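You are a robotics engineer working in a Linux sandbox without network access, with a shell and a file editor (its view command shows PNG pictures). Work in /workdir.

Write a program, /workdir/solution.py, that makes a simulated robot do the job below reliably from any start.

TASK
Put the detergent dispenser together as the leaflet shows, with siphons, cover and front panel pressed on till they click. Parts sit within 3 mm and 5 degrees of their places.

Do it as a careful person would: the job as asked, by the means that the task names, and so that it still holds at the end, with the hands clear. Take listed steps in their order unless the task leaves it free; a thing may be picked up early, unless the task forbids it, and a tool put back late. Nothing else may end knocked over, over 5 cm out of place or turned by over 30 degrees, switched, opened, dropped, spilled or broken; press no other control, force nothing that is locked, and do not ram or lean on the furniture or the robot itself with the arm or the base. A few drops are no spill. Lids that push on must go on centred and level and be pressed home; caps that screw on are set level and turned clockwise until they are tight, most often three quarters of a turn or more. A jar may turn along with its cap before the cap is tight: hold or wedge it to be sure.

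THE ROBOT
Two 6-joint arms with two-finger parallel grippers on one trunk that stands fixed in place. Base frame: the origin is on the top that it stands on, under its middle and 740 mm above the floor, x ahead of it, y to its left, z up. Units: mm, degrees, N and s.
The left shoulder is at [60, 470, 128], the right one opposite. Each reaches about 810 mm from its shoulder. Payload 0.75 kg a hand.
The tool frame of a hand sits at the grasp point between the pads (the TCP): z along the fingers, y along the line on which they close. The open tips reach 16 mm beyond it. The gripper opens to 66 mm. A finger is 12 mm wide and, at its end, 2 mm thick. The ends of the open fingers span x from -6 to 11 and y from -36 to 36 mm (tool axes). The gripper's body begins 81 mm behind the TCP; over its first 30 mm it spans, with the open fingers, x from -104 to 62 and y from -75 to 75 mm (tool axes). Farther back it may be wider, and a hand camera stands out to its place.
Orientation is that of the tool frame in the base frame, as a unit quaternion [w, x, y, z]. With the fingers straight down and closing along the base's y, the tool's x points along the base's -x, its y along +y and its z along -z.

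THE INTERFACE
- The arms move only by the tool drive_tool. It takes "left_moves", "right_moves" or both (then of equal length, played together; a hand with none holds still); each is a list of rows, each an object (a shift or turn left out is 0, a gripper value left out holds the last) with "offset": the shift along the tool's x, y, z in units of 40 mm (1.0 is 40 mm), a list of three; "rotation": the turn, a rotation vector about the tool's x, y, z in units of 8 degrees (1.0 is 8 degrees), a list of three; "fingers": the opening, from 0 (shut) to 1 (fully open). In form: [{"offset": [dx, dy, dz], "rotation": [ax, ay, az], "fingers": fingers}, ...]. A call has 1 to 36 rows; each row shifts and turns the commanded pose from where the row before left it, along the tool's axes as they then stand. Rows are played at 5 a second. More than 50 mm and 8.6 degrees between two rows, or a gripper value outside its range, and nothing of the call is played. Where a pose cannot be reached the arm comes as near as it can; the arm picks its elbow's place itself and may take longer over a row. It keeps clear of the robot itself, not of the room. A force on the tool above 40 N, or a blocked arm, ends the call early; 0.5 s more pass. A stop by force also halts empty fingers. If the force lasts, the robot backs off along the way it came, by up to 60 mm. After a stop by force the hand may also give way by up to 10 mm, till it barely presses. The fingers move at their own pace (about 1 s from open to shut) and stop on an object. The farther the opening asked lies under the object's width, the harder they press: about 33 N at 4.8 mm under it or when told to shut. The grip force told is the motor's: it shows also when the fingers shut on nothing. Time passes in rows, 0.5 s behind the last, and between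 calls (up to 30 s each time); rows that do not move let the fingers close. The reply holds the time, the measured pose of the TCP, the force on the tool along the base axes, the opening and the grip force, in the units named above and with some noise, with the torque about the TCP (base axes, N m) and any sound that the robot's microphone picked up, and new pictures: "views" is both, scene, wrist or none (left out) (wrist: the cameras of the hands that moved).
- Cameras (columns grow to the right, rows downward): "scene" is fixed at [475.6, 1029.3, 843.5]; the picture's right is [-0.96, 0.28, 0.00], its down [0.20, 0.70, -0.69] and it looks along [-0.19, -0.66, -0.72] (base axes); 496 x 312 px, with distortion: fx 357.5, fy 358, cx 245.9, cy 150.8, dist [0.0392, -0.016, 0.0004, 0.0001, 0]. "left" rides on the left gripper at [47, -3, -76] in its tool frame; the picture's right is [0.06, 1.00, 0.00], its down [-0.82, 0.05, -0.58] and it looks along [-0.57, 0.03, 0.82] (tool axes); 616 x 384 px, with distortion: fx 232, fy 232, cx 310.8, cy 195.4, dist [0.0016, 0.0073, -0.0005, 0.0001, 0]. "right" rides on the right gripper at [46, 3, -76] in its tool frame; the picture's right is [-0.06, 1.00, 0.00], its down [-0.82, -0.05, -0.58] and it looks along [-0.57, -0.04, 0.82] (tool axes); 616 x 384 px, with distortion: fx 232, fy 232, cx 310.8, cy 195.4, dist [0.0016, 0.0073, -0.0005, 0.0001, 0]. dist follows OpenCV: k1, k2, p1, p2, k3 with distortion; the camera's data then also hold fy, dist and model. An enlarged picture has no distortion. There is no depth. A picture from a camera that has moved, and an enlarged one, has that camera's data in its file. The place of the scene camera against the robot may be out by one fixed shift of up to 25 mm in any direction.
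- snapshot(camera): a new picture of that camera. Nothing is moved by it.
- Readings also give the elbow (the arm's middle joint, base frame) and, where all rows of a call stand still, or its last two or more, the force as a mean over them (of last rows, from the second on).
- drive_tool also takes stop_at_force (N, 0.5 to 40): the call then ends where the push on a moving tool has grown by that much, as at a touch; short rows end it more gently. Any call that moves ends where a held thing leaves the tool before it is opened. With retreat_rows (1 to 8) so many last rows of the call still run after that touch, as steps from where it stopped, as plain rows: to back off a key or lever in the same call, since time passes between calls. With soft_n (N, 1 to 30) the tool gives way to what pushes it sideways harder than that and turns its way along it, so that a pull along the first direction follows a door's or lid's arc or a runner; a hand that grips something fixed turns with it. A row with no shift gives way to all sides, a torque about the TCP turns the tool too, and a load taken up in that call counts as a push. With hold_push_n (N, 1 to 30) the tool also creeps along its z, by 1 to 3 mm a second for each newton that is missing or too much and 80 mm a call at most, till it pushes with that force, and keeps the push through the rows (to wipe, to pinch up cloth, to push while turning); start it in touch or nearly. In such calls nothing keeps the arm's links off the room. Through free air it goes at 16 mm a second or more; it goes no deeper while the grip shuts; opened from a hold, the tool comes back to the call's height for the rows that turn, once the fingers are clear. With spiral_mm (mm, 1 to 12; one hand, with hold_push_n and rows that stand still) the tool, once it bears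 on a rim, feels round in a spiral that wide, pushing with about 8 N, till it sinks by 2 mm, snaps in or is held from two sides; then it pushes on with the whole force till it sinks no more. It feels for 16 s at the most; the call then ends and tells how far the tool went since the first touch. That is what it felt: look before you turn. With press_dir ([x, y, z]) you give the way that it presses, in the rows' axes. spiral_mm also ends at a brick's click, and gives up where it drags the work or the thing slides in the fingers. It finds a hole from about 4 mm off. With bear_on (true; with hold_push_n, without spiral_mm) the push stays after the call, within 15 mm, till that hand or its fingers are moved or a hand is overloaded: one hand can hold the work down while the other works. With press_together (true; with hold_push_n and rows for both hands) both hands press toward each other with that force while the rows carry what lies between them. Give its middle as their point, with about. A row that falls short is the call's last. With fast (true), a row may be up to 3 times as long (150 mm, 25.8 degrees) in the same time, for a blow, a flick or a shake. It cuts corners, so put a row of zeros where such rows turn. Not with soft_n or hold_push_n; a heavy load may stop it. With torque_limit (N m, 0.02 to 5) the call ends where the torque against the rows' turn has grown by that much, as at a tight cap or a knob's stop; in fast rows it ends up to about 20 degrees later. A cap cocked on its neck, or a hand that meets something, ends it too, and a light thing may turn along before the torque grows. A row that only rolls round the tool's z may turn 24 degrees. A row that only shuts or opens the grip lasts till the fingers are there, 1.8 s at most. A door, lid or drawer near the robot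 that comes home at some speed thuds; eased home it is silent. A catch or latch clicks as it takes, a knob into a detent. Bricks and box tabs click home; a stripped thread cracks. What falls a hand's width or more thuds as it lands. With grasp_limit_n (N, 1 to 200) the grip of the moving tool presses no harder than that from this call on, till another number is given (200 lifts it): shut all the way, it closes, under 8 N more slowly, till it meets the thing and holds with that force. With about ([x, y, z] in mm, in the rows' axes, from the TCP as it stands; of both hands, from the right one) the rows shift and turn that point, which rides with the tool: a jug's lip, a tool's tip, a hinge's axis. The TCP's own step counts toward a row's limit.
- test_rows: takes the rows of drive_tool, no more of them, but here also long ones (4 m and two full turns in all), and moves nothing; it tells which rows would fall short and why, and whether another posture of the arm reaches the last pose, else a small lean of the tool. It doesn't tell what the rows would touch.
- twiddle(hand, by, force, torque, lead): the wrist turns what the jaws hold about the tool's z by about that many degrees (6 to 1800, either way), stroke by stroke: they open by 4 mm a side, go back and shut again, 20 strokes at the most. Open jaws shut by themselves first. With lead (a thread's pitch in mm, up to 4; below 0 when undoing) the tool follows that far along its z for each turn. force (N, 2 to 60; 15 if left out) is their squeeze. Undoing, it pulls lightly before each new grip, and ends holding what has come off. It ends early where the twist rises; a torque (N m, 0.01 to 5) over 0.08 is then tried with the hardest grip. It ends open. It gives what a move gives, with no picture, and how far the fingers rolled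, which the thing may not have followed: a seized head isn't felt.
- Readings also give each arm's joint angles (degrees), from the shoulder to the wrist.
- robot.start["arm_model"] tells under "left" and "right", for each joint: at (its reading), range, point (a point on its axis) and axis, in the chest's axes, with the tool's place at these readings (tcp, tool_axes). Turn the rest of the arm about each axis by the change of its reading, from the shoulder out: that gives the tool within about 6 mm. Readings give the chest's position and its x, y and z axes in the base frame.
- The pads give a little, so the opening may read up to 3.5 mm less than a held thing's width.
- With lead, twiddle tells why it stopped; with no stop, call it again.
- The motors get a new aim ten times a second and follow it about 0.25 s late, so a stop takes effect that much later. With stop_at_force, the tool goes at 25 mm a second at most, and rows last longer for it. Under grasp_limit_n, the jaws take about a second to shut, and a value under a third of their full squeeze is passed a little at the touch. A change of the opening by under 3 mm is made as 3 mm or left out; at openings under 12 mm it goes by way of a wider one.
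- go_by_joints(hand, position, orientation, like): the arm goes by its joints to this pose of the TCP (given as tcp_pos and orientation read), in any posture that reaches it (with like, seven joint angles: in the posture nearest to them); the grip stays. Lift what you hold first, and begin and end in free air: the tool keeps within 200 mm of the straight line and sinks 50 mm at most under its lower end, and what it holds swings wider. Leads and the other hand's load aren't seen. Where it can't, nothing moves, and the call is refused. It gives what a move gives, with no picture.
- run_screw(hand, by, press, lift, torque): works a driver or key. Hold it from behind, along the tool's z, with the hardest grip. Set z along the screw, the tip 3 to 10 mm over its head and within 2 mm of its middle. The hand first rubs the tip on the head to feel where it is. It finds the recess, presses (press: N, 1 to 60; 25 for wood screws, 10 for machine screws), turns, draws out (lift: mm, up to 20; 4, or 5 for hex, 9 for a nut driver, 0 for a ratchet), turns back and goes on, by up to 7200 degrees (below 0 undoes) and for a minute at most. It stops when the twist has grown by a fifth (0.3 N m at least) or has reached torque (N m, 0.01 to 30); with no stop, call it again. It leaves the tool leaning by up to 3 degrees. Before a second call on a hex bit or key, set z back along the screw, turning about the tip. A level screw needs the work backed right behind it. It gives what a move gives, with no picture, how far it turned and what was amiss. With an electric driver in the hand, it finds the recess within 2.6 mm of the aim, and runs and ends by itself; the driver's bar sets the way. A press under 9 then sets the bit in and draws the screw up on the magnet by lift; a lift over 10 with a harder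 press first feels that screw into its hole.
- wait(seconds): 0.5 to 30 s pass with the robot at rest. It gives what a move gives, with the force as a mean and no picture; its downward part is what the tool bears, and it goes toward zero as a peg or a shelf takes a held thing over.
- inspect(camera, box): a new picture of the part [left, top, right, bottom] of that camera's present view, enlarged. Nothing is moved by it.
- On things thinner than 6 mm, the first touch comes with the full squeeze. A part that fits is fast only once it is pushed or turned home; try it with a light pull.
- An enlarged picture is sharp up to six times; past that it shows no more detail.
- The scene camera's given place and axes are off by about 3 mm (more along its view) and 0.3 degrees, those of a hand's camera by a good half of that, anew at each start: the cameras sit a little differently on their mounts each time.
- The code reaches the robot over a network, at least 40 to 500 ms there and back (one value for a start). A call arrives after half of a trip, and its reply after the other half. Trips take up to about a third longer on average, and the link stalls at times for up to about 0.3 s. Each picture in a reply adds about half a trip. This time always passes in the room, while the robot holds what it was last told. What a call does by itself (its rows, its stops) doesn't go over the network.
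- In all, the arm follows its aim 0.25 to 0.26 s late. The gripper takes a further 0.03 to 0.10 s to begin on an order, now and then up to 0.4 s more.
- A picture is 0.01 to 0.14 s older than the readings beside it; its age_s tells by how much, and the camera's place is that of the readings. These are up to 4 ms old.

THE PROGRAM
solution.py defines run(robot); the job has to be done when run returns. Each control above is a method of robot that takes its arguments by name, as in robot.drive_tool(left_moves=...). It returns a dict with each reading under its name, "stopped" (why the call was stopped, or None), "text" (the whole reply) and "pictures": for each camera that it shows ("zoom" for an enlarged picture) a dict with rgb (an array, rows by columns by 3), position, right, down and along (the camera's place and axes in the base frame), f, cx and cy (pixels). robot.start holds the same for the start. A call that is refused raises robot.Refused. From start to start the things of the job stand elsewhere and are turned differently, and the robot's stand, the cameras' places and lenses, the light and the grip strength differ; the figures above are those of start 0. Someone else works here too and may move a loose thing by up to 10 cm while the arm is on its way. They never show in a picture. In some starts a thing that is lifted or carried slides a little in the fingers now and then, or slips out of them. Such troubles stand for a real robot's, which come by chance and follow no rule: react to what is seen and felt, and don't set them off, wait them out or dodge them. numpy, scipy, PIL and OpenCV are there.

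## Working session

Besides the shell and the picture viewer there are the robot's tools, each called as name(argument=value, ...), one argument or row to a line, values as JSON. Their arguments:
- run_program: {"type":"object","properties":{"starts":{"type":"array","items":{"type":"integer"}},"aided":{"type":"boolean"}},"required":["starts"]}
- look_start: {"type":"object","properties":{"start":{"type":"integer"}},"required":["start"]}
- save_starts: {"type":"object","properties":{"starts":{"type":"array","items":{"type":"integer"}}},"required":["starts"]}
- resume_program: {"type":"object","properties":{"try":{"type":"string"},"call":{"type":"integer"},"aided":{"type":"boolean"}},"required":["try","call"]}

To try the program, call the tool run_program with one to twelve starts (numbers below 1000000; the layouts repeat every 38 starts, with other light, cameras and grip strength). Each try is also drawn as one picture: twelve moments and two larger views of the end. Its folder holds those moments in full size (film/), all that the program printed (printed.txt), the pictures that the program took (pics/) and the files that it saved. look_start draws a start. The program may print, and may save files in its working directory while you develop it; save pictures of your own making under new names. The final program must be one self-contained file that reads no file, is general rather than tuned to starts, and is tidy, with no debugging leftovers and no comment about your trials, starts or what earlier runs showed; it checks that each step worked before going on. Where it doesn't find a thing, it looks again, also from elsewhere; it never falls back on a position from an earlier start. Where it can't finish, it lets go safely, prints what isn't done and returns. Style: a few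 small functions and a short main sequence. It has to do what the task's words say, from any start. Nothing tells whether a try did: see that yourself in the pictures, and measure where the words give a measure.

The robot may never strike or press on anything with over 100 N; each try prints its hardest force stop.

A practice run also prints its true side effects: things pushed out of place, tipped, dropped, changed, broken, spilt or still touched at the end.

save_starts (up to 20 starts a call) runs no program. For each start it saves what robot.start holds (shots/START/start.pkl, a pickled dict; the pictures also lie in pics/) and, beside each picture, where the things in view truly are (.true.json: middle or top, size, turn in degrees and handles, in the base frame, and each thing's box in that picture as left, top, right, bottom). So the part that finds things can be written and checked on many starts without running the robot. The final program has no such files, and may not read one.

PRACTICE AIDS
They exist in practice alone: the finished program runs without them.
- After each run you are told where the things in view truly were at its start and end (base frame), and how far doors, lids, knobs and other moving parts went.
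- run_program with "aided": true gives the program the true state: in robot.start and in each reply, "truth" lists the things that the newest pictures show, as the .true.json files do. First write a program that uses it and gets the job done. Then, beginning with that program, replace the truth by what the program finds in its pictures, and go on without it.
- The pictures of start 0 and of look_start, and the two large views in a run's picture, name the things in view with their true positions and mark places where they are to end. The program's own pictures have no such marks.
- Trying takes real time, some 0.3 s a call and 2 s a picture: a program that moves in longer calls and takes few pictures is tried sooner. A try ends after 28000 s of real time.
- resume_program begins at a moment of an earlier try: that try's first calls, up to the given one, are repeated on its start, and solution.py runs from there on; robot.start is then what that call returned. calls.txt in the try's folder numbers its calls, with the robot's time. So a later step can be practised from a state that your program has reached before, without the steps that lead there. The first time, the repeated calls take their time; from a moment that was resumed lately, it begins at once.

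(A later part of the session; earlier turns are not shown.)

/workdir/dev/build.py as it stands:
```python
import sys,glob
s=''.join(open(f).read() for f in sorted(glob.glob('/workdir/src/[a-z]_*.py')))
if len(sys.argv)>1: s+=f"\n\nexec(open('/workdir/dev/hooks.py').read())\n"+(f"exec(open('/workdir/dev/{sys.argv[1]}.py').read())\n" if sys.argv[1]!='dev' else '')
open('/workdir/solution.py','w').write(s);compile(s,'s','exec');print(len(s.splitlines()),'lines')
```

```bash
cd /workdir; cat src/f_see.py
```

```text
# ---------------------------------------------------------------- seeing

LOOSE, FIRM = np.array([5, 5, 3, 3, 3, 4.0]), np.array([2, 2, 2, 1.5, 1.5, 1.5])  # how far a part may be off
GRIPPED = np.array([4, 1.1, 4, 1.2, 7, 1.2])  # the same between the fingers, in the tool's axes


def finger_hulls(arm):
    """The corners of the convex pieces of an arm's fingers, a little generous."""
    return [apply(arm.tool, [(x * (half + 2), side * (arm.width / 2 + y), z + 1) for z, half, inside, outside in FINGER[k:k + 2]
                             for x in (1, -1) for y in (inside - 0.7, outside + 1.5)]) for k in range(3) for side in (1, -1)]


def colour_mask(view, colour, balance=True):
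    """The pixels of a colour; the board serves as a grey card."""
    rgb, grey = cv2.GaussianBlur(view.rgb, (0, 0), 0.8), np.full(3, 90.0)
    px = view.project([(x, y, DECK) for x in range(-340, 341, 8) for y in range(-170, 121, 8) if abs(x) > 110 or y < -125])
    if balance and view.shows(px).sum() > 60:
        grey = np.percentile(view.read(rgb, px[view.shows(px)][None])[0], 35, axis=0) + 1
    hue, saturation, value = cv2.split(cv2.cvtColor(np.clip(rgb * (grey.mean() / grey), 0, 255).astype(np.uint8), cv2.COLOR_RGB2HSV))
    if colour == "pale":
        mask = (saturation < 45) & (value > 1.3 * grey.mean() + 8)
    else:
        bands = {"yellow": [(16, 34, 160), (20, 34, 115)][:1 + balance], "teal": [(70, 96, 80)], "blue": [(98, 122, 95)]}[colour]
        mask = np.any([(hue >= low) & (hue <= high) & (saturation > least) & (value > 25) for low, high, least in bands], axis=0)
    return mask.astype(np.uint8) * view.free


def outline_in(view, points):
    return cv2.convexHull(view.project(points).astype(np.float32))


def centroid(polygon):
    m = cv2.moments(polygon)
    return np.array([m["m10"], m["m01"]]) / m["m00"] if m["m00"] > 0 else polygon[0, 0]


def blobs(mask, least=25):
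    """The convex outlines of a mask's patches."""
    contours = cv2.findContours(mask, cv2.RETR_EXTERNAL, cv2.CHAIN_APPROX_SIMPLE)[0]
    return [cv2.convexHull(c).astype(np.float32) for c in contours if cv2.contourArea(c) > least]


def tray_guesses(view):
    """Where the tray would be if a blue and a yellow patch were its labels, the likeliest first."""
    def labels(colour):
        flat = [view.at_height(blob[:, 0], FLOOR)[:, :2].astype(np.float32) for blob in blobs(colour_mask(view, colour, balance=False))]
        sizes = [norm(np.log((np.sort(cv2.minAreaRect(p)[1]) + 1) / (16, 56))) for p in flat]
        return [(size, centroid(p[:, None])) for size, p in zip(sizes, flat) if size < 0.8]
    pairs = [(s + t + 3 * abs(np.log(norm(b - a) / 90 + 1e-3)), a, b) for s, a in labels("blue") for t, b in labels("yellow")]
    return [shift(*(a + b) / 2, 0) @ turn("z", heading(b - a) - 90) @ shift(-46, 0, 0)
            for odd, a, b in sorted(pairs, key=lambda pair: pair[0])[:3] if odd < 2]


def patches(view, colour, known):
    """The patches of a colour on and round the board, apart from the tray and these known parts: for each its
    convex outline, and which of its corners are cut off by something."""
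    clear = view.free.copy()
    labels = [rectangle(16, 76, y - 10, y + 10, FLOOR) for y in (-45, 45)]
    for points in [apply(p.pose, p.shape.hull) for p in known if p.colour == colour] + ([TRAY.corners] if colour == "pale" else labels):
        cv2.fillConvexPoly(clear, outline_in(view, points).astype(np.int32), 0)
    mask = cv2.morphologyEx(colour_mask(view, colour) & clear, cv2.MORPH_OPEN, np.ones((3, 3), np.uint8))
    for part in known:
        cv2.fillConvexPoly(clear, outline_in(view, apply(part.pose, part.shape.hull)).astype(np.int32), 0)
    clear, table = cv2.erode(clear, np.ones((7, 7), np.uint8)), outline_in(view, [(x, y, DECK) for x in (-520, 520) for y in (-300, 150)])
    return [(blob, clear[tuple(blob[:, 0, ::-1].T.astype(int))] == 0) for blob in blobs(mask)
            if cv2.pointPolygonTest(table, centroid(blob).tolist(), False) > 0]


def part_guesses(view, blob, cut, part):
    """Poses in which the part would have about this outline: the two likeliest for each way in which it may lie."""
    rng, angles = np.random.default_rng(0), np.radians(np.arange(0, 360, 10))
    ways = np.array([np.cos(angles), np.sin(angles)])
    outline, whole = (blob[:, 0] @ ways).max(0), ~cut[(blob[:, 0] @ ways).argmax(0)]
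    if whole.sum() < 14:
        return []
    count = 3000 * max(3, len(part.lies))
    tilts = Rotation.from_rotvec(rng.normal(size=(count, 3)) * (1, 1, 0) * rng.choice((0, 4, 25), (count, 1)), degrees=True)
    kinds = rng.integers(len(part.lies), size=count)
    lies = np.array(part.lies)[kinds, :3, :3]
    axes = (Rotation.from_euler("z", rng.uniform(0, 360, count), degrees=True) * tilts).as_matrix() @ lies
    corners = (part.shape.hull - part.middle) @ axes.transpose(0, 2, 1)
    lifts = rng.choice((0, 0, 0, 5, 12, 25, 45), count)
    places = view.at_height(np.tile(centroid(blob), (count, 1)), (DECK + lifts - corners[..., 2].min(1))[:, None])
    for _ in range(3):
        gaps = outline - (view.project(places[:, None] + corners) @ ways).max(1)
        places = view.at_height(view.project(places) + gaps[:, whole] @ np.linalg.pinv(ways[:, whole]), places[:, 2:])
    misfit = np.sqrt((np.where(whole, gaps, gaps.clip(0)) ** 2).mean(1))
    misfit = misfit * norm(places - view.camera[:3, 3], axis=1) / view.f + tilts.magnitude() * 2 + lifts / 25
    chosen, order = [], np.argsort(misfit)
    order = order[misfit[order] < 2 + 0.04 * np.ptp(part.shape.corners)]
    for kind in range(len(part.lies)):
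        enough = len(chosen) + 2
        for k in order[kinds[order] == kind][:100]:
            T = pose(places[k], axes[k]) @ shift(*-part.middle)
            if len(chosen) < enough and not any(part.alike(T, other) for other in chosen):
                chosen.append(T)
    return chosen


def fit_part(views, part, guess, spread, others, loose=False, starts=200):
    """Fits a part about its own middle; spread is given in the axes of the work frame or as a 6 x 6 factor.

    A loose part is drawn onto the board or table as far as the pictures leave its height open."""
    middle = shift(*part.middle)
    fit = Fit(views, [(part.shape, inv(middle))], guess @ middle, spread, others, starts)
    points = apply(fit.pose @ inv(middle), part.shape.cloud(4) if part.shape.tube is None else part.shape.hull)
    fit.afloat = (points[:, 2] - DECK * BOARD.contains(points * (1, 1, 0) + Z)).min()
    if loose and abs(fit.afloat) < 8:
        pull = fit.covariance[:, 2] / (fit.covariance[2, 2] + (0.08 + np.ptp(points, axis=0).max() / 700) ** 2)
        fit.pose = nudged(fit.pose, -fit.afloat * pull)
    fit.pose, fit.score = fit.pose @ inv(middle), fit.match - 1.2 / np.sqrt(fit.seen + 1)
    return fit


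def stray_edges(view, part, T, others):
    """The length of the sharp edges inside a part's outline that nothing known explains, as a share of its own."""
    T = fit_part([view], part, T, FIRM, others, starts=20).pose
    inside = cv2.fillConvexPoly(np.zeros_like(view.free), outline_in(view, apply(T, part.shape.hull)).astype(np.int32), 1) & view.free
    for corners in part.shape.ornaments:
        if not part.shape.hides(apply(inv(T), view.camera[:3, 3]), corners).any():
            cv2.fillConvexPoly(inside, outline_in(view, apply(T, corners)).astype(np.int32), 0)
    own = view.visible_edges(part.shape, T, [], 9999)[0]
    scale = view.f / norm(apply(T, part.middle) - view.camera[:3, 3])
    for px in view.project(np.vstack([own] + [view.visible_edges(*other, [(part.shape, T)], 9999)[0] for other in others])):
        cv2.circle(inside, px.round().astype(int), int(2 + 1.3 * scale), 0, -1)
    edges = cv2.Canny(cv2.GaussianBlur(view.planes[..., 0] * 0.75, (0, 0), 1).astype(np.uint8), 20, 45) > 0
    return (edges & inside).sum() / (max(2, 1.5 * scale) * (len(own) + 1))


def recognise(parts, views, newest):
    """Gives the missing parts their poses where a guess from the newest views holds in two or more views.

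    Returns the points at which a part seems to lie that only one view shows."""
    known, missing, found = [p for p in parts if p.pose is not None], [p for p in parts if p.pose is None], []
    others, strictness = FIXED + [(p.shape, p.pose) for p in known], (12 / max(12, len(views))) ** 2
    for part in missing:
        guesses = [T for T in [part.last_seen] if T is not None] + [shift(0, 0, h) @ part.goal for h in (0, 15, 30) if part.moved]
        for view in newest:
            guesses += [T for patch in patches(view, part.colour, known) for T in part_guesses(view, *patch, part)]
        for T in guesses:
            showing = [view for view in views if view.shows(view.project(apply(T, part.shape.cloud(10)))).mean() > 0.6][-4:]
            fit = fit_part(showing, part, T, np.array([7, 7, 7, 6, 6, 4.0]), others, loose=True, starts=40)
            if fit.score > 0.3 and fit.afloat > -8:
                stray = np.mean([stray_edges(view, part, fit.pose, others) for view in showing]) - part.shape.clutter
                odd = min(0.1, abs(fit.afloat) / 80) + part.oddness(fit.pose) - 0.08 * (T is part.last_seen)
                found.append((fit.score - strictness * max(0, stray) - odd, part, fit.pose, len(showing)))
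    found = sorted([f for f in found if f[0] > 0.28], key=lambda f: -f[0])
    for _, part, T, count in found:
        inside = apply(T, part.shape.cloud(10))
        clash = max(p.shape.contains(apply(inv(p.pose), inside), 6 if p.colour == part.colour else -1).mean() if p.pose is not None else 0 for p in parts)
        if part.pose is None and count > 1 and clash < 0.3:
            part.pose, part.sure = T, part.shape.tube is None
    return [apply(T, part.middle) for _, part, T, count in found if part.pose is None and count == 1]


def bore_contrast(view, part, z):
    """How sharply the brightness steps round the ring where a tube's end face would have its bore."""
    angles, radii = np.meshgrid(np.radians(np.arange(0, 360, 6)), np.arange(3.5, 6.6, 0.3))
    face = np.stack([radii * np.cos(angles), radii * np.sin(angles), z + 0 * radii], -1)
    grey = np.log(view.read(view.planes[..., 0], view.project(apply(part.pose, face))))
    return np.median(np.ptp(grey, axis=0))


def spread_about(point, T, spread):
    """A spread given in the frame T, as a factor about a point in the axes of the work frame."""
    factor = np.kron(np.eye(2), T[:3, :3]) @ np.diag(spread)
    factor[:3] += np.cross(np.radians(factor[3:].T), point - T[:3, 3]).T
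    return factor


class Sight:
    """What is known of the scene, and the ways of looking at it."""

    def __init__(self, robot):
        self.arm, self.observer, self.parts = Arm(robot, "left"), Arm(robot, "right"), leaflet()
        self.carried, self.grip, self.hold = None, 0, np.eye(4)

    def things(self, but=None):
        return FIXED + [(p.shape, p.pose) for p in self.parts if p is not but and p.pose is not None and p is not self.carried]

    def terrain(self, but=None):
        return Terrain(self.things(but), self.arm)

    def travel(self, *targets):
        """Takes the hand to the first of these poses to which there is a clear way."""
        load = np.zeros((0, 3)) if self.carried is None else apply(self.hold, self.carried.shape.cloud(10))
        floor, terrain = 85 if any(part.pose is None for part in self.parts) else 45, self.terrain()
        path = next(filter(None, (terrain.route(self.arm, target, load, floor) for target in targets[:30])), None)
        if path is None:
            raise Trouble("there is no clear way for the hand")
        if not self.arm.follow(path):
            raise Trouble("the arm was stopped on its way")

    def view(self, arm, points=None, margin=10):
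        picture = arm.picture(points, margin)
        blind = finger_hulls(arm)
        if arm is self.observer and norm(self.arm.tool[:2, 3]) < 250:
            blind += finger_hulls(self.arm) + list(apply(self.arm.tool, HAND.corners).reshape(-1, 8, 3))
        return View(picture, arm.camera(), blind)

    def locate(self, arm, views, starts=200):
        """Corrects the arm's own place and its views by the tray, the board and what is built in; returns whether they show."""
        camera, H = arm.camera(), arm.sway()
        firm = FIXED + [(p.shape, p.pose) for p in self.parts if p.done]
        others = [(p.shape, self.arm.tool @ self.hold if p is self.carried else p.pose) for p in self.parts if p.pose is not None and not p.done]
        fit = Fit(views, [(shape, inv(camera) @ T) for shape, T in firm], camera,
                  np.linalg.cholesky(H @ arm.doubt @ H.T), others, starts)
        if fit.seen < 100 or fit.match < (0.38 if len(firm) == 2 else 0.34):
            return False
        arm.learn(camera @ inv(fit.pose) @ camera, fit.covariance / fit.match ** 4)
        for view in views:
            view.camera = arm.camera()
        return True

    def find_tray(self):
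        """Looks over the table until the tray is found; from then on the arms work in the tray's frame."""
        arm, other = self.arm, self.observer
        other.follow([np.r_[waist, -14, 80, 0, 114, 0] for waist in (other.q[0], 0)])  # up and out of the way
        for bearing, height in ((-45, 400), (-10, 400), (-80, 400), (-45, 330), (25, 400), (-28, 330), (-62, 330)):
            camera = shift(*SHOULDERS["left"][:2], height) @ turn("z", bearing) @ shift(245, 0, 0) @ turn("y", -10) @ DOWN
            arm.follow([arm.joints(camera @ shift(*-arm.mount[:3, 3]))])
            view, base = self.view(arm), arm.base
            for tray in tray_guesses(view):
                arm.base = inv(tray) @ base
                view.camera = arm.camera()
                if self.locate(arm, [view]):
                    arm.doubt = arm.doubt + np.diag([40, 40, 0, 0, 0, 8] + [0] * 6) ** 2 + UNSURE
                    return arm.learn(arm.camera(), np.diag([1.5, 1.5, 1, 0.25, 0.25, 0.15]) ** 2)
            arm.base = base
        raise Trouble("the tray was not found")

    def post_observer(self):
        """Sets the right hand's camera where it sees the tray from the side."""
        arm = self.observer
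        arm.base = self.arm.base @ shift(*SHOULDERS["right"] - SHOULDERS["left"])
        for x, y, z in ((390, 290, 400), (420, 250, 370), (370, 270, 380), (500, 120, 330)):
            tool = shift(x, y, z) @ turn("z", heading((-x, -y))) @ turn("y", -38) @ DOWN @ shift(*-arm.mount[:3, 3])
            if arm.freedom(tool) > 0:
                arm.follow([arm.joints(tool)])
                if self.locate(arm, [self.view(arm, TRAY.corners, 70)], starts=300):
                    return
        raise Trouble("the right hand's camera does not find the tray")

    def visit(self, tools, merits):
        """Takes the camera to the best of these viewpoints; returns whether it knows its place there."""
        arm = self.arm
        arm.grip(FULLY_OPEN)
        self.travel(*tools[np.argsort(-merits)])
        views = [self.view(arm)]
        if self.locate(arm, views):
            return True
        arm.doubt = arm.doubt + UNSURE
        return self.locate(arm, views, starts=300)

    def look_over(self, middle, reach, views):
        """Adds a view that shows as much as it can of a square area, from a side that is new."""
        arm, ticks = self.arm, np.linspace(-reach, reach, 15)
        area = np.array([(middle[0] + x, middle[1] + y, 2 * DECK) for x in ticks for y in ticks])
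        tools, here = self.terrain().viewpoints(arm, area.mean(0), 250 + reach), View(arm.lens, arm.camera(), finger_hulls(arm))
        earlier = np.array([view.shows(view.project(area)) for view in views]).reshape(-1, len(area))
        worth, ways = 0.5 ** earlier.sum(0), unit((tools @ arm.mount)[:, :3, 3] - area.mean(0))
        apart = [norm((ways - unit(view.camera[:3, 3] - area.mean(0))) * (1, 0.4, 1), axis=1)
                 for view, shown in zip(views, earlier) if shown.mean() > 0.4]
        seen = np.array([here.shows(here.project(apply(arm.tool @ inv(T), area))) for T in tools]) @ worth / worth.sum()
        new = np.min(apart + [np.full(len(tools), 0.35)], axis=0)
        if self.visit(tools, seen + new - 0.8 * (1 - ways[:, 2]) - np.linspace(0, 0.1, len(tools))):
            views.append(self.view(arm, area, 15))

    def search(self, wanted, *points):
        """Looks for the parts whose place is unknown, round these points and all over, till the wanted one is found."""
        board = [((230, -15), 140), ((-215, -15), 130), ((-350, -15), 110)]
        areas, views = [(p, 90) for p in points] + board, []
        further = [((0, -15), 140)] + board + [((x, -200), 140) for x in (0, 280, -280)] + board
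        while areas and len(views) < 36 and any(p.pose is None for p in self.parts):
            area, count = areas.pop(0), len(views)
            for _ in range(2):
                self.look_over(*area, views)
            hints = recognise(self.parts, views, views[count:])
            if hints and area[1] > 90:
                areas.insert(0, (hints[0], 90))
            if not areas and wanted.pose is None and further:
                areas = [further.pop(0)]
```

```bash
cd /workdir; cat src/g_do.py src/z_main.py; cat dev/hooks.py; cat dev/e5.py dev/e6.py
```

```text
# ---------------------------------------------------------------- handling

SEATED = 2.3  # a part that is seen higher above its goal is not home


class Worker(Sight):
    """Moves the parts with the left hand while the right hand's camera watches."""

    def centred(self, hold):
        """The nearest hold in which the fingers lie flat on the part and have it in their middle."""
        grip = self.carried.grips[self.grip]
        return nudged(np.eye(4), between(np.eye(4), hold @ grip) * (1, 0, 1, 0, 1, 0)) @ inv(grip)

    def close_views(self, corners):
        """Pictures round these points: from the working hand and, if they are at the tray, from the observer too."""
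        at_tray, views = np.all(np.abs(corners.mean(0)[:2]) < (110, 130)), []
        for eye in (self.arm, self.observer)[:1 + int(at_tray)]:
            views.append(self.view(eye, np.vstack([corners, TRAY.corners]) if at_tray else None, 20))
            self.locate(eye, views[-1:])
            if not at_tray or np.ptp(corners, axis=0).max() < 80:
                views[-1] = self.view(eye, corners, 25)
        return views

    def measure(self, part, spread, *alternatives):
        """Looks at a part and corrects where it lies; returns the hand camera's picture of it."""
        views, others = self.close_views(apply(part.pose, part.shape.corners)), self.things(but=part)
        fit = max((fit_part(views, part, T, spread, others, len(views) == 1) for T in (part.pose, *alternatives)), key=lambda fit: fit.score)
        if part.alike(part.goal, fit.pose) and part.miss(fit.pose)[2] < SEATED:  # the tray's own edges can draw a fit aside
            home = fit_part(views, part, part.home(fit.pose), FIRM / 6, others, starts=20)
            fit = home if home.score > fit.score - 0.07 else fit
        if fit.score < 0.25:
            raise Trouble(f"the {part.name} isn't where it was expected")
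        part.pose = fit.pose
        return views[0]

    def measure_hold(self):
        """Looks how the carried part sits between the fingers, where it may have slid or swung."""
        arm, part = self.arm, self.carried
        views = self.close_views(apply(arm.tool @ self.hold, part.shape.corners))
        pads = arm.tool @ shift(0, 0, 10)

        def attempt(swing, slide, starts):
            T = pads @ turn("y", swing) @ shift(0, 0, slide - 10) @ self.centred(self.hold)
            return fit_part(views, part, T, spread_about(apply(T, part.middle), pads, GRIPPED), self.things(), starts=starts)
        fit = attempt(0, 0, 200)
        if fit.score < 0.42:
            other = max((attempt(swing, slide, 60) for swing in range(-64, 65, 16) for slide in (-12, 0, 12, 24)), key=lambda fit: fit.score)
            fit = other if other.score > max(0.33, fit.score + 0.08) else fit
        if fit.score < (0.1 if part.shape.tube else 0.25):
            raise Trouble(f"the {part.name} isn't seen between the fingers")
        part.pose, self.hold = fit.pose, inv(arm.tool) @ fit.pose

    def tell_ends(self, part):
        """Looks at the ends of a siphon to find the open one."""
        contrasts = {0: 0.14, 35: 0.14}
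        for z in contrasts:
            end, outward = apply(part.pose, (0, 0, z)), part.pose[:3, 2] * (1 if z else -1)
            if outward[2] > -0.5:
                tools = self.terrain().viewpoints(self.arm, end, 220)
                facing = unit((tools @ self.arm.mount)[:, :3, 3] - end) @ unit(outward + 0.9 * Z)
                self.visit(tools, facing - np.linspace(0, 0.04, len(tools)))
                contrasts[z] = bore_contrast(self.measure(part, LOOSE), part, z)
        part.pose, part.sure = part.pose @ part.twin if contrasts[35] > contrasts[0] else part.pose, True
        part.pose = min((part.pose @ turn("z", a) for a in range(-90, 90)), key=lambda T: abs(T[2, 0]))

    def pick(self, part, grip):
        """Takes hold of a part; false if a close look shows that it lies otherwise than planned."""
        arm, expected = self.arm, part.pose
        arm.grip(FULLY_OPEN)
        self.travel(expected @ part.entries[grip] @ shift(0, 0, -HOVER))
        self.measure(part, LOOSE, *part.look_alikes(expected))
        if not part.alike(expected, part.pose):
            return False
        tool, shallow = part.pose @ part.entries[grip], part.costs[grip] > 0
        arm.grip(part.openings[grip])
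        arm.follow([arm.joints(tool @ shift(0, 0, -22))])
        arm.settle(tool @ shift(0, 0, -22), 1.5)
        left = arm.glide(tool @ shift(0, 0, 4 * shallow), tool[:3, 2], 8, 4 if shallow else 8)
        if left > 10:
            raise Trouble(f"the fingers met something before the {part.name}")
        if left > 1.5:
            arm.follow([arm.joints(arm.tool @ shift(0, 0, -0.7))], 0)
        if part.scoops[grip]:  # the lower finger tips the part up till it is in line
            arm.follow([arm.joints(arm.tool @ shift(0, 29 * np.sign(tool[2, 1]), 3))])
            part.pose = arm.tool @ inv(part.grips[grip])
        arm.grip(0)
        if not max(0.5, part.widths[grip] - 4) < arm.width < part.widths[grip] + 2.5:
            raise Trouble(f"the fingers missed the {part.name}")
        self.carried, self.grip, arm.holding, part.moved, part.clicked = part, grip, True, True, False
        self.hold = self.centred(inv(arm.tool) @ part.pose)
        return True

    def let_go(self, wider=14):
        """Opens the fingers a little and draws them back."""
        arm = self.arm
        if self.carried:
            self.carried.pose = arm.tool @ self.hold
        self.carried, arm.holding = None, False
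        arm.grip(arm.width + wider)
        back = np.array([arm.tool @ shift(0, 0, -d) for d in (4, 10, 20, 35, HOVER)])
        arm.follow(arm.joints(back[:1 + np.cumprod(arm.freedom(back[1:]) > 0).sum()]))

    def put_down(self, part, place, look=True):
        self.travel(shift(0, 0, 30) @ place @ inv(self.hold))
        if look:
            self.measure_hold()
        self.arm.settle(shift(0, 0, 12) @ place @ inv(self.hold), 2)
        self.arm.glide(shift(0, 0, -8) @ place @ inv(self.hold), -Z, 8)

    def line_up(self, part, place, aside):
        """Brings the held part to this pose in free air, looking at it twice."""
        self.travel(shift(0, 0, 6) @ place @ inv(self.hold))
        for T, within in ((place, 1.2), (aside @ place, 0.7)):
            self.measure_hold()
            slid = between(np.eye(4), self.hold @ part.grips[self.grip])
            if slid[2] > 14 or abs(slid[4]) > 22:
                raise Trouble(f"the {part.name} has slid in the fingers")
            self.arm.settle(T @ inv(self.hold), within)

    def enter(self, part, mouth, skew):
        """Lowers the held part into the mouth of its place and sets it straight there; returns whether it then is."""
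        arm, hold = self.arm, self.hold
        if arm.glide(mouth @ skew @ inv(hold), -Z) > 2:
            return False
        for _ in range(2):
            arm.follow([arm.joints(mouth @ inv(hold))])
        self.measure_hold()
        if not part.in_line(part.pose):
            return False
        self.hold = hold
        return True

    def insert(self, part, place):
        """Lowers the held part into its place; where it catches, it is lifted and lined up anew."""
        arm = self.arm
        raised = place[2, 3] - part.goal[2, 3]
        entry, *mouths = (shift(0, 0, level - raised) @ place for level in part.levels)
        skew = max((turn("z", a) for a in part.skews), key=lambda S: min(5, arm.freedom(entry @ S @ inv(self.hold))))
        for misses in range(7):
            aside, clicks = shift(*0.25 * misses * np.array([np.cos(2.4 * misses), np.sin(2.4 * misses), 0])), arm.clicks
            self.line_up(part, entry @ skew, aside)
            if all(self.enter(part, aside @ mouth, skew) for mouth in mouths):
                home = aside @ place @ inv(self.hold)
                left = arm.glide(shift(0, 0, -4) @ home, -Z) - 4
                if part.push and left < 6 and arm.clicks == clicks:
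                    inward = 1.4 * unit((arm.base - home)[:2, 3]) * bool(part.seat)  # else the yielding arm drags the seat outward
                    left = arm.glide(shift(*inward, -8) @ home, -Z, STRONGEST + min(misses, 3) * 2, 1.5) - 8
                part.clicked = arm.clicks > clicks
                if part.clicked or (left + raised < 6 + part.drop and (not part.push or misses > 1)):
                    return
        raise Trouble(f"the {part.name} does not go in")

    def press(self, part):
        """Presses the part home with the shut fingertips."""
        arm, clicks = self.arm, self.arm.clicks
        tools = np.array([shift(*apply(part.pose, part.push)) @ turn("z", a) @ DOWN @ shift(0, 0, -16) for a in range(0, 360, 90)])
        tool = tools[np.argmin(np.abs(arm.joints(tools) - arm.q).sum(1) + 999 * (arm.freedom(tools) < 3))]
        self.travel(shift(0, 0, 15) @ tool)
        arm.grip(0)
        arm.settle(shift(0, 0, 8) @ tool, 1.2)
        arm.glide(shift(0, 0, -14) @ tool, -Z, STRONGEST + 5, 3)
        part.clicked |= arm.clicks > clicks
        self.let_go(0)
        self.check(part)

    def check(self, part, *alternatives):
        """Looks where a part has come to rest."""
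        self.arm.grip(FULLY_OPEN)
        self.measure(part, FIRM if alternatives else LOOSE, *alternatives)

    def move(self, part):
        """Brings the part one step nearer to its place."""
        if not part.sure:
            self.tell_ends(part)
        grip, place, final = self.terrain(part).plan(self.arm, part)
        part.failures[grip] += 0.4
        if self.pick(part, grip):
            (self.insert if final else self.put_down)(part, place)
            self.let_go(part.openings[grip] - part.widths[grip] + 1)
            self.check(part, *[shift(0, 0, part.goal[2, 3] - place[2, 3]) @ place] * int(final))

    def set_aside(self):
        """Puts the carried part down at a free spot, level if that can be done."""
        arm, part, terrain = self.arm, self.carried, self.terrain()
        now = arm.tool @ self.hold
        level = max((rest @ S for rest in (np.eye(4), *part.rests) for S in part.turns), key=lambda T: T[2, :3] @ now[2, :3])
        for rest in (level, pose((0, 0, 0), now[:3, :3])):
            spots = terrain.spots(part, [rest])
            tools = spots @ inv(self.hold)
            good = (np.minimum(arm.freedom(tools), arm.freedom(shift(0, 0, 30) @ tools)) > 3) & (terrain.gap(tools, HAND.cloud(16)) > 4)
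            good &= terrain.gap(tools, finger_points(FULLY_OPEN)) > -6
            costs = np.abs(arm.joints(tools[good]) - arm.q).sum(1) + 0.5 * norm(spots[good, :2, 3] - (np.sign(now[0, 3]) * 210, -50), axis=1)
            if good.any():
                return self.put_down(part, spots[good][np.argmin(costs)], look=False)

    def recover(self):
        """Frees the hand, putting down what it still holds, and forgets where the loose parts were."""
        arm = self.arm
        with contextlib.suppress(Trouble):
            if arm.holding:
                self.set_aside()
        with contextlib.suppress(Trouble):
            if self.carried or arm.tool[2, 3] < 105:
                self.let_go()
        for loose in self.parts:
            if not loose.done and loose.pose is not None:
                loose.pose, loose.last_seen = None, loose.pose

    def install(self, part):
        """Gets a part into its place and checks it there; returns whether it is."""
        last_seen = []
        for _ in range(16):
            try:
                if part.pose is None:
                    self.search(part, *last_seen)
                if part.pose is None:
                    return False
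                if not part.in_line(part.pose) or part.miss(part.pose)[2] > (4 if part.push else SEATED):
                    self.move(part)
                elif part.push and not part.clicked:
                    self.press(part)
                else:
                    part.done, part.pose = True, part.goal if part.snug else part.pose
                    return True
            except (Trouble, ValueError) as trouble:
                print(f"{part.name}: {trouble}; looking again")
                last_seen = [self.arm.tool[:3, 3]]
                self.recover()
        return False

    def withdraw(self):
        """Takes the hand up and away from the work."""
        with contextlib.suppress(Trouble):
            self.arm.grip(FULLY_OPEN)
            self.travel(*self.terrain().viewpoints(self.arm, np.array([0, -15, RIM]), 300))


def run(robot):
    worker = Worker(robot)
    parts = worker.parts
    try:
        worker.find_tray()
        worker.search(parts[0])
        worker.post_observer()
        for part in parts:
            if part.seat:
                part.goal = shift(*apply(part.seat.pose, (0, 0, 20))[:2], part.goal[2, 3])
            if not worker.install(part):
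                break
    except (Trouble, ValueError, robot.Refused) as trouble:
        print(trouble)
        worker.recover()
    worker.withdraw()
    left = [part.name for part in parts if not part.done]
    print("Not done: " + ", ".join(left) if left else "The dispenser is put together.")
import pickle,time,sys,traceback,copy
np.set_printoptions(precision=2,suppress=True,linewidth=200)
LOG=open('log.txt','w');REC=[];T0=time.time();CALLS=[0];TRUTH={}
def say(*a): print('%4d %3.0fs'%(CALLS[0],time.time()-T0),*a,file=LOG,flush=True)
def ptxt(T): return '%s %s'%(T[:3,3].round(1),Rotation.from_matrix(T[:3,:3]).as_euler('ZYX',degrees=True).round(1))
def wrap(cls,name,after=None,before=None):
    f=getattr(cls,name) if not isinstance(cls,dict) else cls[name]
    def g(*a,**k):
        if before: before(*a,**k)
        r=f(*a,**k)
        if after: after(r,*a,**k)
        return r
    if isinstance(cls,dict): cls[name]=g
    else: setattr(cls,name,g)
class Spy:
    def __init__(s,rb): s.rb=rb;s.start=rb.start;s.Refused=rb.Refused
    def __getattr__(s,n):
        def g(**k):
            r=getattr(s.rb,n)(**k);CALLS[0]+=1
            if r.get('stopped'): say('STOPPED',r['stopped'][:150])
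            tail=r['text'].split('chest axes')[-1].split('\n')[1:] if n!='inspect' else []
            tail=[t for t in tail if not t.startswith(('stops so far','stopped','truth'))]
            if tail: say('TEXT',' | '.join(tail)[:250])
            for t in r.get('truth') or []: TRUTH[t['name']]=t
            return r
        return g
def shot(views,placed,tag):
    ims=[]
    for v in views:
        im=v.rgb[...,::-1].copy();im[v.free==0]=(im[v.free==0]*0.75+np.array([50,0,25])).astype(np.uint8)
        for i,(s,T) in enumerate(placed):
            p,t,*b=v.visible_edges(s,T,placed[:i]+placed[i+1:],450)
            for x,y in np.rint(v.project(p)).astype(int):
                if 0<=y<im.shape[0] and 0<=x<im.shape[1]: im[y,x]=(0,0,255) if i==0 else (255,0,255)
        cv2.putText(im,'%d %s'%(CALLS[0],tag),(3,14),0,.45,(0,255,0),1);ims.append(im)
    for k,im in enumerate(ims): cv2.imwrite('v%04d_%s_%d.jpg'%(CALLS[0],tag.split()[0],k),im,[1,92])
_loc=Sight.locate
def locate(self,arm,views,starts=200):
    c=arm.camera();q=arm.q.copy();ok=_loc(self,arm,views,starts);f=LASTFIT[0]
    say('locate',arm.hand[0],ok*'' or ('' if ok else 'FAILED'),'m%.2f n%d'%(f.match,f.seen),between(c,arm.camera()).round(1))
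    for v in views: VIEWS[v.idx]['camera']=v.camera
    if ok: REC.append(('cam',arm.hand,q,arm.camera(),f.covariance,arm.mount))
    if not ok or starts>200 or CALLS[0]<4: shot(views,self.things(),'locate %.2f'%f.match)
    return ok
Sight.locate=locate
LASTFIT=[None];FITS=[];SHAPES=[TRAY,BOARD,DIVIDER,BAFFLE,INSERT,SIPHON,COVER,PANEL]
wrap(Fit,'__init__',lambda r,s,*a,**k:LASTFIT.__setitem__(0,s))
def after_fit(f,views,part,guess,spread,others,*a,**k):
    if sys._getframe(2).f_code.co_name in('recognise','stray_edges'): return
    if k.get('starts')==60:
        WIDE.append((f.score,f.pose,views,others));return
    say(' fit',part.name,'m%.2f n%d'%(f.match,f.seen),ptxt(f.pose),'step',between(guess,f.pose).round(1),'err',terr(part,f.pose),'sd %.2f %.2f'%(f.doubt[:3].max(),f.doubt[3:].max()))
    FITS.append((CALLS[0],part.name,[v.idx for v in views],guess,spread,[([x.boxes is s.boxes for x in SHAPES].index(True),T) for s,T in others],dict(k,**dict(zip(['loose'],a))),f.pose,f.match,truthW(None,NAMES.get(part.name,part.name))))
    shot(views,[(part.shape,f.pose)]+list(others),'fit %s %.2f'%(part.name,f.match))
wrap(globals(),'fit_part',after_fit)
WIDE=[]
def after_hold(r,s):
    if WIDE:
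        b=max(WIDE,key=lambda w:w[0]);took=b[1] is s.carried.pose
        if took: say(' fit WIDE taken %.2f'%b[0],ptxt(b[1]),'hold',between(np.eye(4),s.hold@s.carried.grips[s.grip]).round(1));shot(b[2],[(s.carried.shape,b[1])]+list(b[3]),'wide')
    WIDE.clear()
wrap(Worker,'measure_hold',after_hold,lambda s:WIDE.clear())
def terr(part,T):
    t=truthW(None,NAMES.get(part.name,part.name));p=apply(T,part.shape.corners)
    return '' if t is None else (apply(T,part.middle)-t[0]).round(1)
def after_rec(r,parts,views,newest):
    say('  recognise hints',np.round(r),[p.name for p in parts if p.pose is None])
    SCANS.extend(newest)
    for v in newest: VIEWS[v.idx]['survey']=True
SCANS=[]
wrap(globals(),'recognise',after_rec)
NAMES={'cover':'insert cover'}
def after_search(r,self,*a):
    for p in self.parts:
        if not p.done:
            t=truthW(self.arm,NAMES.get(p.name,p.name))
            say('FOUND',p.name,'--' if p.pose is None else '%s mid %s'%(ptxt(p.pose),apply(p.pose,p.middle).round(1)),'truth',t)
    shot(SCANS,[(p.shape,p.pose) for p in self.parts if p.pose is not None],'search');SCANS.clear();dump()
wrap(Sight,'search',after_search)
def after_view(v,s,arm,*a,**k):
    v.idx=len(VIEWS);VIEWS.append(dict(jpg=cv2.imencode('.png',v.rgb)[1],f=v.f,cx=v.centre[0],cy=v.centre[1],camera=v.camera,free=np.packbits(v.free),call=CALLS[0],hand=arm.hand,width=arm.width,mount=arm.mount,survey=False))
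wrap(Sight,'view',after_view)
def dump(): pickle.dump((REC,VIEWS),open('rec.pkl','wb'));pickle.dump(FITS,open('fits.pkl','wb'))
VIEWS=[]
wrap(Arm,'settle',lambda r,s,T,*a,**k:say('  settled',between(T,s.tool)))
GL=[None,0]
def after_glide(r,s,T,w,*a,**k):
    tr=[m for m in REC[GL[1]:] if m[0]=='move']
    def lat(m):
        d=(m[6]-T)[:3,3];return d-(d@w)*w
    say('  glided left %.1f'%r,'off',between(T,s.tool).round(1),'w%.1f'%s.width,'latmax %.1f'%max([norm(lat(m)) for m in tr]+[0]),' '.join('%.1f:%.0f'%((T-m[6])[:3,3]@w,-m[5]@w) for m in tr[-7:]))
wrap(Arm,'glide',after_glide,lambda s,*a,**k:GL.__setitem__(slice(0,2),[s.tool,len(REC)]))
def truthW(arm,name):
    t=TRUTH.get(name)
    return None if t is None else (apply(pose((0,-25,0))@inv(pose(TRUTH['grey work board']['centre'][:2]+[0])@turn('z',TRUTH['grey work board']['yaw'])),t['centre']).round(1),t['yaw'],t['tilt'],t['foot_top_z'])
wrap(Arm,'grip',lambda r,s,o:o or say('  grip',o,'->',s.width))
def after_follow(r,s,path,*a,**k): REC.append(('move',CALLS[0],s.hand,np.array(path[-1]),s.q.copy(),s.force.copy(),s.tool,s.width,s.aim.copy()))
wrap(Arm,'follow',after_follow)
wrap(Terrain,'plan',lambda r,s,arm,part,*a,**k:say('PLAN',part.name,'grip',r[0],ptxt(part.pose@part.grips[r[0]]),'to',ptxt(r[1]),r[2],'q',arm.joints(part.pose@part.grips[r[0]]).round(0),arm.joints(r[1]@part.grips[r[0]]).round(0)))
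wrap(Worker,'install',lambda r,s,p:say('RESULT',p.name,r,'' if p.pose is None else p.miss(p.pose),p.clicked,truthW(s.arm,NAMES.get(p.name,p.name))))
wrap(Worker,'enter',lambda r,*a:r or say('  PUSHED: not entered'))
wrap(globals(),'bore_contrast',lambda r,v,p,z:say('  bore',z,'%.3f'%r))
wrap(Trouble,'__init__',lambda r,s,*a:say('TROUBLE',*a))
def guarded(f):
    def g(robot):
        try: f(Spy(robot))
        except Exception: say(traceback.format_exc());print(traceback.format_exc()[-600:])
        finally:
            dump();say('end',__import__('resource').getrusage(0).ru_maxrss//1024,'MB')
    return g
if 'run' in globals(): run=guarded(run)
# resume helper: the parts that are not in TODO count as installed
TODO=json_todo=eval(open('/workdir/dev/todo.txt').read())
def run(robot):
    a=robot.snapshot(camera='left');b=robot.snapshot(camera='right');st=dict(robot.start);st['pictures']={**a['pictures'],**b['pictures']};robot.start=st
    w=Worker(robot);a=w.arm;a.base=shift(0,-25,0)@inv(shift(343,237,0)@turn('z',-135))@a.base;P=w.parts
    first=TODO[0]
    for p in P[:first]: p.pose,p.done=p.goal,True
    a.grip(66);a.follow([a.joints(shift(0,0,max(0,200-a.tool[2,3]))@a.tool)])
    w.look_over((0,-15),140,[]);w.post_observer();w.search(P[first],*TODO[2:])
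    for p in P[first:TODO[1]]:
        if p.seat: p.goal=shift(*apply(p.seat.pose,(0,0,20))[:2],p.goal[2,3])
        if not w.install(p): break
    w.withdraw();print([p.name for p in P if not p.done])
run=guarded(run)
# practice harness: lets parts fall in mid-carry
DROPS=eval(open('/workdir/dev/todo.txt').read());WK=[None];RNG=np.random.default_rng(int(time.time()*1000)%2**31)
wrap(Worker,'pick',lambda r,s,*a:WK.__setitem__(0,s if r else None))
_send=Arm.send
def send(s,rows):
    w=WK[0]
    if w and s.holding and len(rows)>10:
        WK[0]=None;n=w.carried.name.split()[-1];key=w.carried.name
        left=DROPS.setdefault(key,DROPS.get(n,0))
        if left and RNG.random()<.75:
            DROPS[key]-=1;k=int(RNG.integers(3,min(len(rows)-4,30)));rows=[dict(r) for r in rows[:k+3]];rows[k]['fingers']=min(1,(s.width+30)/66)
            s.holding=False;_send(s,rows);s.aim=s.q;say('DROPPED',key,'row',k,ptxt(s.tool@w.hold));raise Trouble('test drop')
    return _send(s,rows)
Arm.send=send
```

```bash
cd /workdir; python3 dev/build.py dev; time python3 dev/mock.py 0 1 2 4 8 13 | grep -v "put together"; cat dev/t46.py; cat dev/load.py
```

```text
1306 lines
    ld21* lb0* bi1* si0* bs48* ss9 ss96* cc0* fp26 fp0* 271 calls 9s
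    ld16* lb0* bi0* si0* bs13 bs97* ss6 ss13 ss48* cc0* fp7 fp13 fp0* 349 calls 15s
    ld3 ld17* lb0* bi1* si0* bs96* ss24* cc0* fp27 fp0* 272 calls 7s
    ld21* lb0* bi1* si1* bs48* ss8 ss49* cc0* fp0* 242 calls 7s
    ld3 ld17* lb0* bi1* si0* bs73* ss3 ss8 ss49* cc0* fp26 fp0* 320 calls 10s
    ld17* lb0* bi1* si0* bs96* ss24* cc1* fp1* 227 calls 5s
# replays the searches of recorded runs: t46.py run...
import os
os.environ['OMP_NUM_THREADS']=os.environ['OPENBLAS_NUM_THREADS']='1'
exec(open('/workdir/dev/load.py').read());import re
cv2.setNumThreads(1)
from multiprocessing import Pool
def one(run):
    L=open('runs/%s/log.txt'%run).read().split('\n');V=[v for v in views_of(run) if v.survey];out=[];last=0
    ends=sorted({int(l.split()[0]) for l in L if ' FOUND ' in l})
    for end in ends[:3]:
        P=leaflet();old={}
        for l in L:
            if ' FOUND ' in l and int(l.split()[0])==end:
                n=re.search(r'FOUND ([a-z ]+) ',l)[1];v=[np.array(x.split(),float) for x in re.findall(r'\[([^\]\[]*)\]',l)];old[n]=E(v[0],v[1]) if len(v)>2 else None
        for p in P:
            if p.name not in old: p.pose,p.done=p.goal,True
            elif last: p.last_seen=None
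        vs=[v for v in V if last<v.call<=end];last=end;t=time.time()
        for k in range(2,len(vs)+2,2):
            if any(p.pose is None for p in P): recognise(P,vs[:k],vs[k-2:k]);used=k
        for p in P:
            if p.name in old:
                o=old[p.name]
                if p.pose is None or o is None: out.append('%s %d %s old %s new %s (%d of %d views)'%(run,end,p.name,o is not None and ptxt(o),p.pose is not None and ptxt(p.pose),used,len(vs)))
                elif not p.alike(o,p.pose) and not p.shape.tube: out.append('%s %d %s DIFFERS %s -> %s'%(run,end,p.name,ptxt(o),ptxt(p.pose)))
    return '\n'.join(out) or run[-3:]+' same'
if __name__=='__main__':
    for r in Pool(2).imap(one,sys.argv[1:]): print(r,flush=True)
import sys,pickle,glob,json,time
exec(''.join(open(f).read() for f in sorted(glob.glob('/workdir/src/[a-y]_*.py'))))
np.set_printoptions(precision=2,suppress=True,linewidth=170)
def cam_of(pic): 
    R=np.c_[pic['right'],pic['down'],pic['along']];u,_,v=np.linalg.svd(R);return pose(pic['position'],u@v)
def overlay(view,placed,k=1,col=(0,255,0)):
    im=cv2.resize(view.rgb[...,::-1],None,fx=k,fy=k,interpolation=cv2.INTER_CUBIC).copy()
    fr=cv2.resize(view.free,None,fx=k,fy=k,interpolation=cv2.INTER_NEAREST)
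    im[(fr==0)]=(im[fr==0]*0.7+np.array([60,0,30])).astype(np.uint8)
    for i,(s,T) in enumerate(placed):
        p,t,*b=view.visible_edges(s,T,placed[:i]+placed[i+1:],5000)
        for u in (view.project(p)+0.5)*k-0.5:
            x,y=int(round(u[0])),int(round(u[1]))
            cv2.circle(im,(x,y),1 if k>2 else 0,[(0,0,255),(255,0,255),(0,200,0),(255,120,0)][i%4],-1)
    return im
def montage(ims,c,f='/workdir/dev/m.png'):
    h=max(i.shape[0] for i in ims); w=max(i.shape[1] for i in ims)
    ims=[cv2.copyMakeBorder(i,0,h-i.shape[0],0,w-i.shape[1],0) for i in ims]
    while len(ims)%c: ims.append(ims[0]*0)
    cv2.imwrite(f,np.vstack([np.hstack(ims[i:i+c]) for i in range(0,len(ims),c)]))
def views_of(run):
    R,V=pickle.load(open('/workdir/runs/%s/rec.pkl'%run,'rb'));out=[]
    for d in V:
        v=View(dict(rgb=cv2.imdecode(d['jpg'],1),f=d['f'],cx=d['cx'],cy=d['cy']),d['camera'])
        h,w=v.rgb.shape[:2];v.free=np.unpackbits(d["free"])[:h*w].reshape(h,w);v.call=d['call'];v.hand=d['hand'];v.width=d['width'];v.mount=d['mount'];v.survey=d.get('survey');out.append(v)
    return out
def ptxt(T): return '%s %s'%(T[:3,3].round(1),Rotation.from_matrix(T[:3,:3]).as_euler('ZYX',degrees=True).round(1))
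E=lambda p,a:pose(p,Rotation.from_euler('ZYX',a,degrees=True).as_matrix())
real	0m53.577s
user	1m16.716s
sys	0m0.904s
```

```bash
cd /workdir; python3 dev/lg.py 032 397 0 9999 'DROPPED|FOUND long|TROUBLE|RESULT' | head -20; python3 dev/lg.py 032 403 0 9999 'DROPPED|FOUND long|TROUBLE|RESULT' | head -20; cat dev/lg.py
```

```text
17 FOUND divider [-227.1 -4.9 11.5] [90 0.2 1.8] mid [-226.3 -4.9 35.5] truth None
32 DROPPED divider row 26 [-52.4 13.1 100.4] [97.7 -0.5 0.5]
32 TROUBLE test drop
138 FOUND divider -- truth None
138 RESULT divider False False None
23 FOUND divider [-227 -5.2 12.1] [90 -0.1 2.1] mid [-226.1 -5.3 36.1] truth None
38 DROPPED divider row 27 [-46 12.5 98.5] [98 -0.3 1.2]
38 TROUBLE test drop
143 FOUND divider -- truth None
143 RESULT divider False False None
import sys,re
a=sys.argv;lo,hi=(int(a[3]),int(a[4])) if len(a)>4 else (0,9999);pat=a[5] if len(a)>5 else a[3] if len(a)==4 else r'PLAN|fit|glided|grip 0|TROUBLE|TEXT|STOPPED|RESULT|FAILED|bore|PUSHED|Error'
for l in open('/workdir/runs/%s_start%s/log.txt'%(a[1],a[2])):
    if l[:4].strip().isdigit() and lo<=int(l[:4])<=hi and re.search(pat,l):
        l=re.sub(r'^ *(\d+) +\d+s',r'\1',l.rstrip());l=re.sub(r' sd .*| latmax \S+|array|long |liquid |front ','',l);l=re.sub(r' +',' ',l).replace('[ ','[').replace(' ]',']').replace('. ',' ').replace('.]',']').replace('-0 ','0 ')
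        print(l[:190])
```

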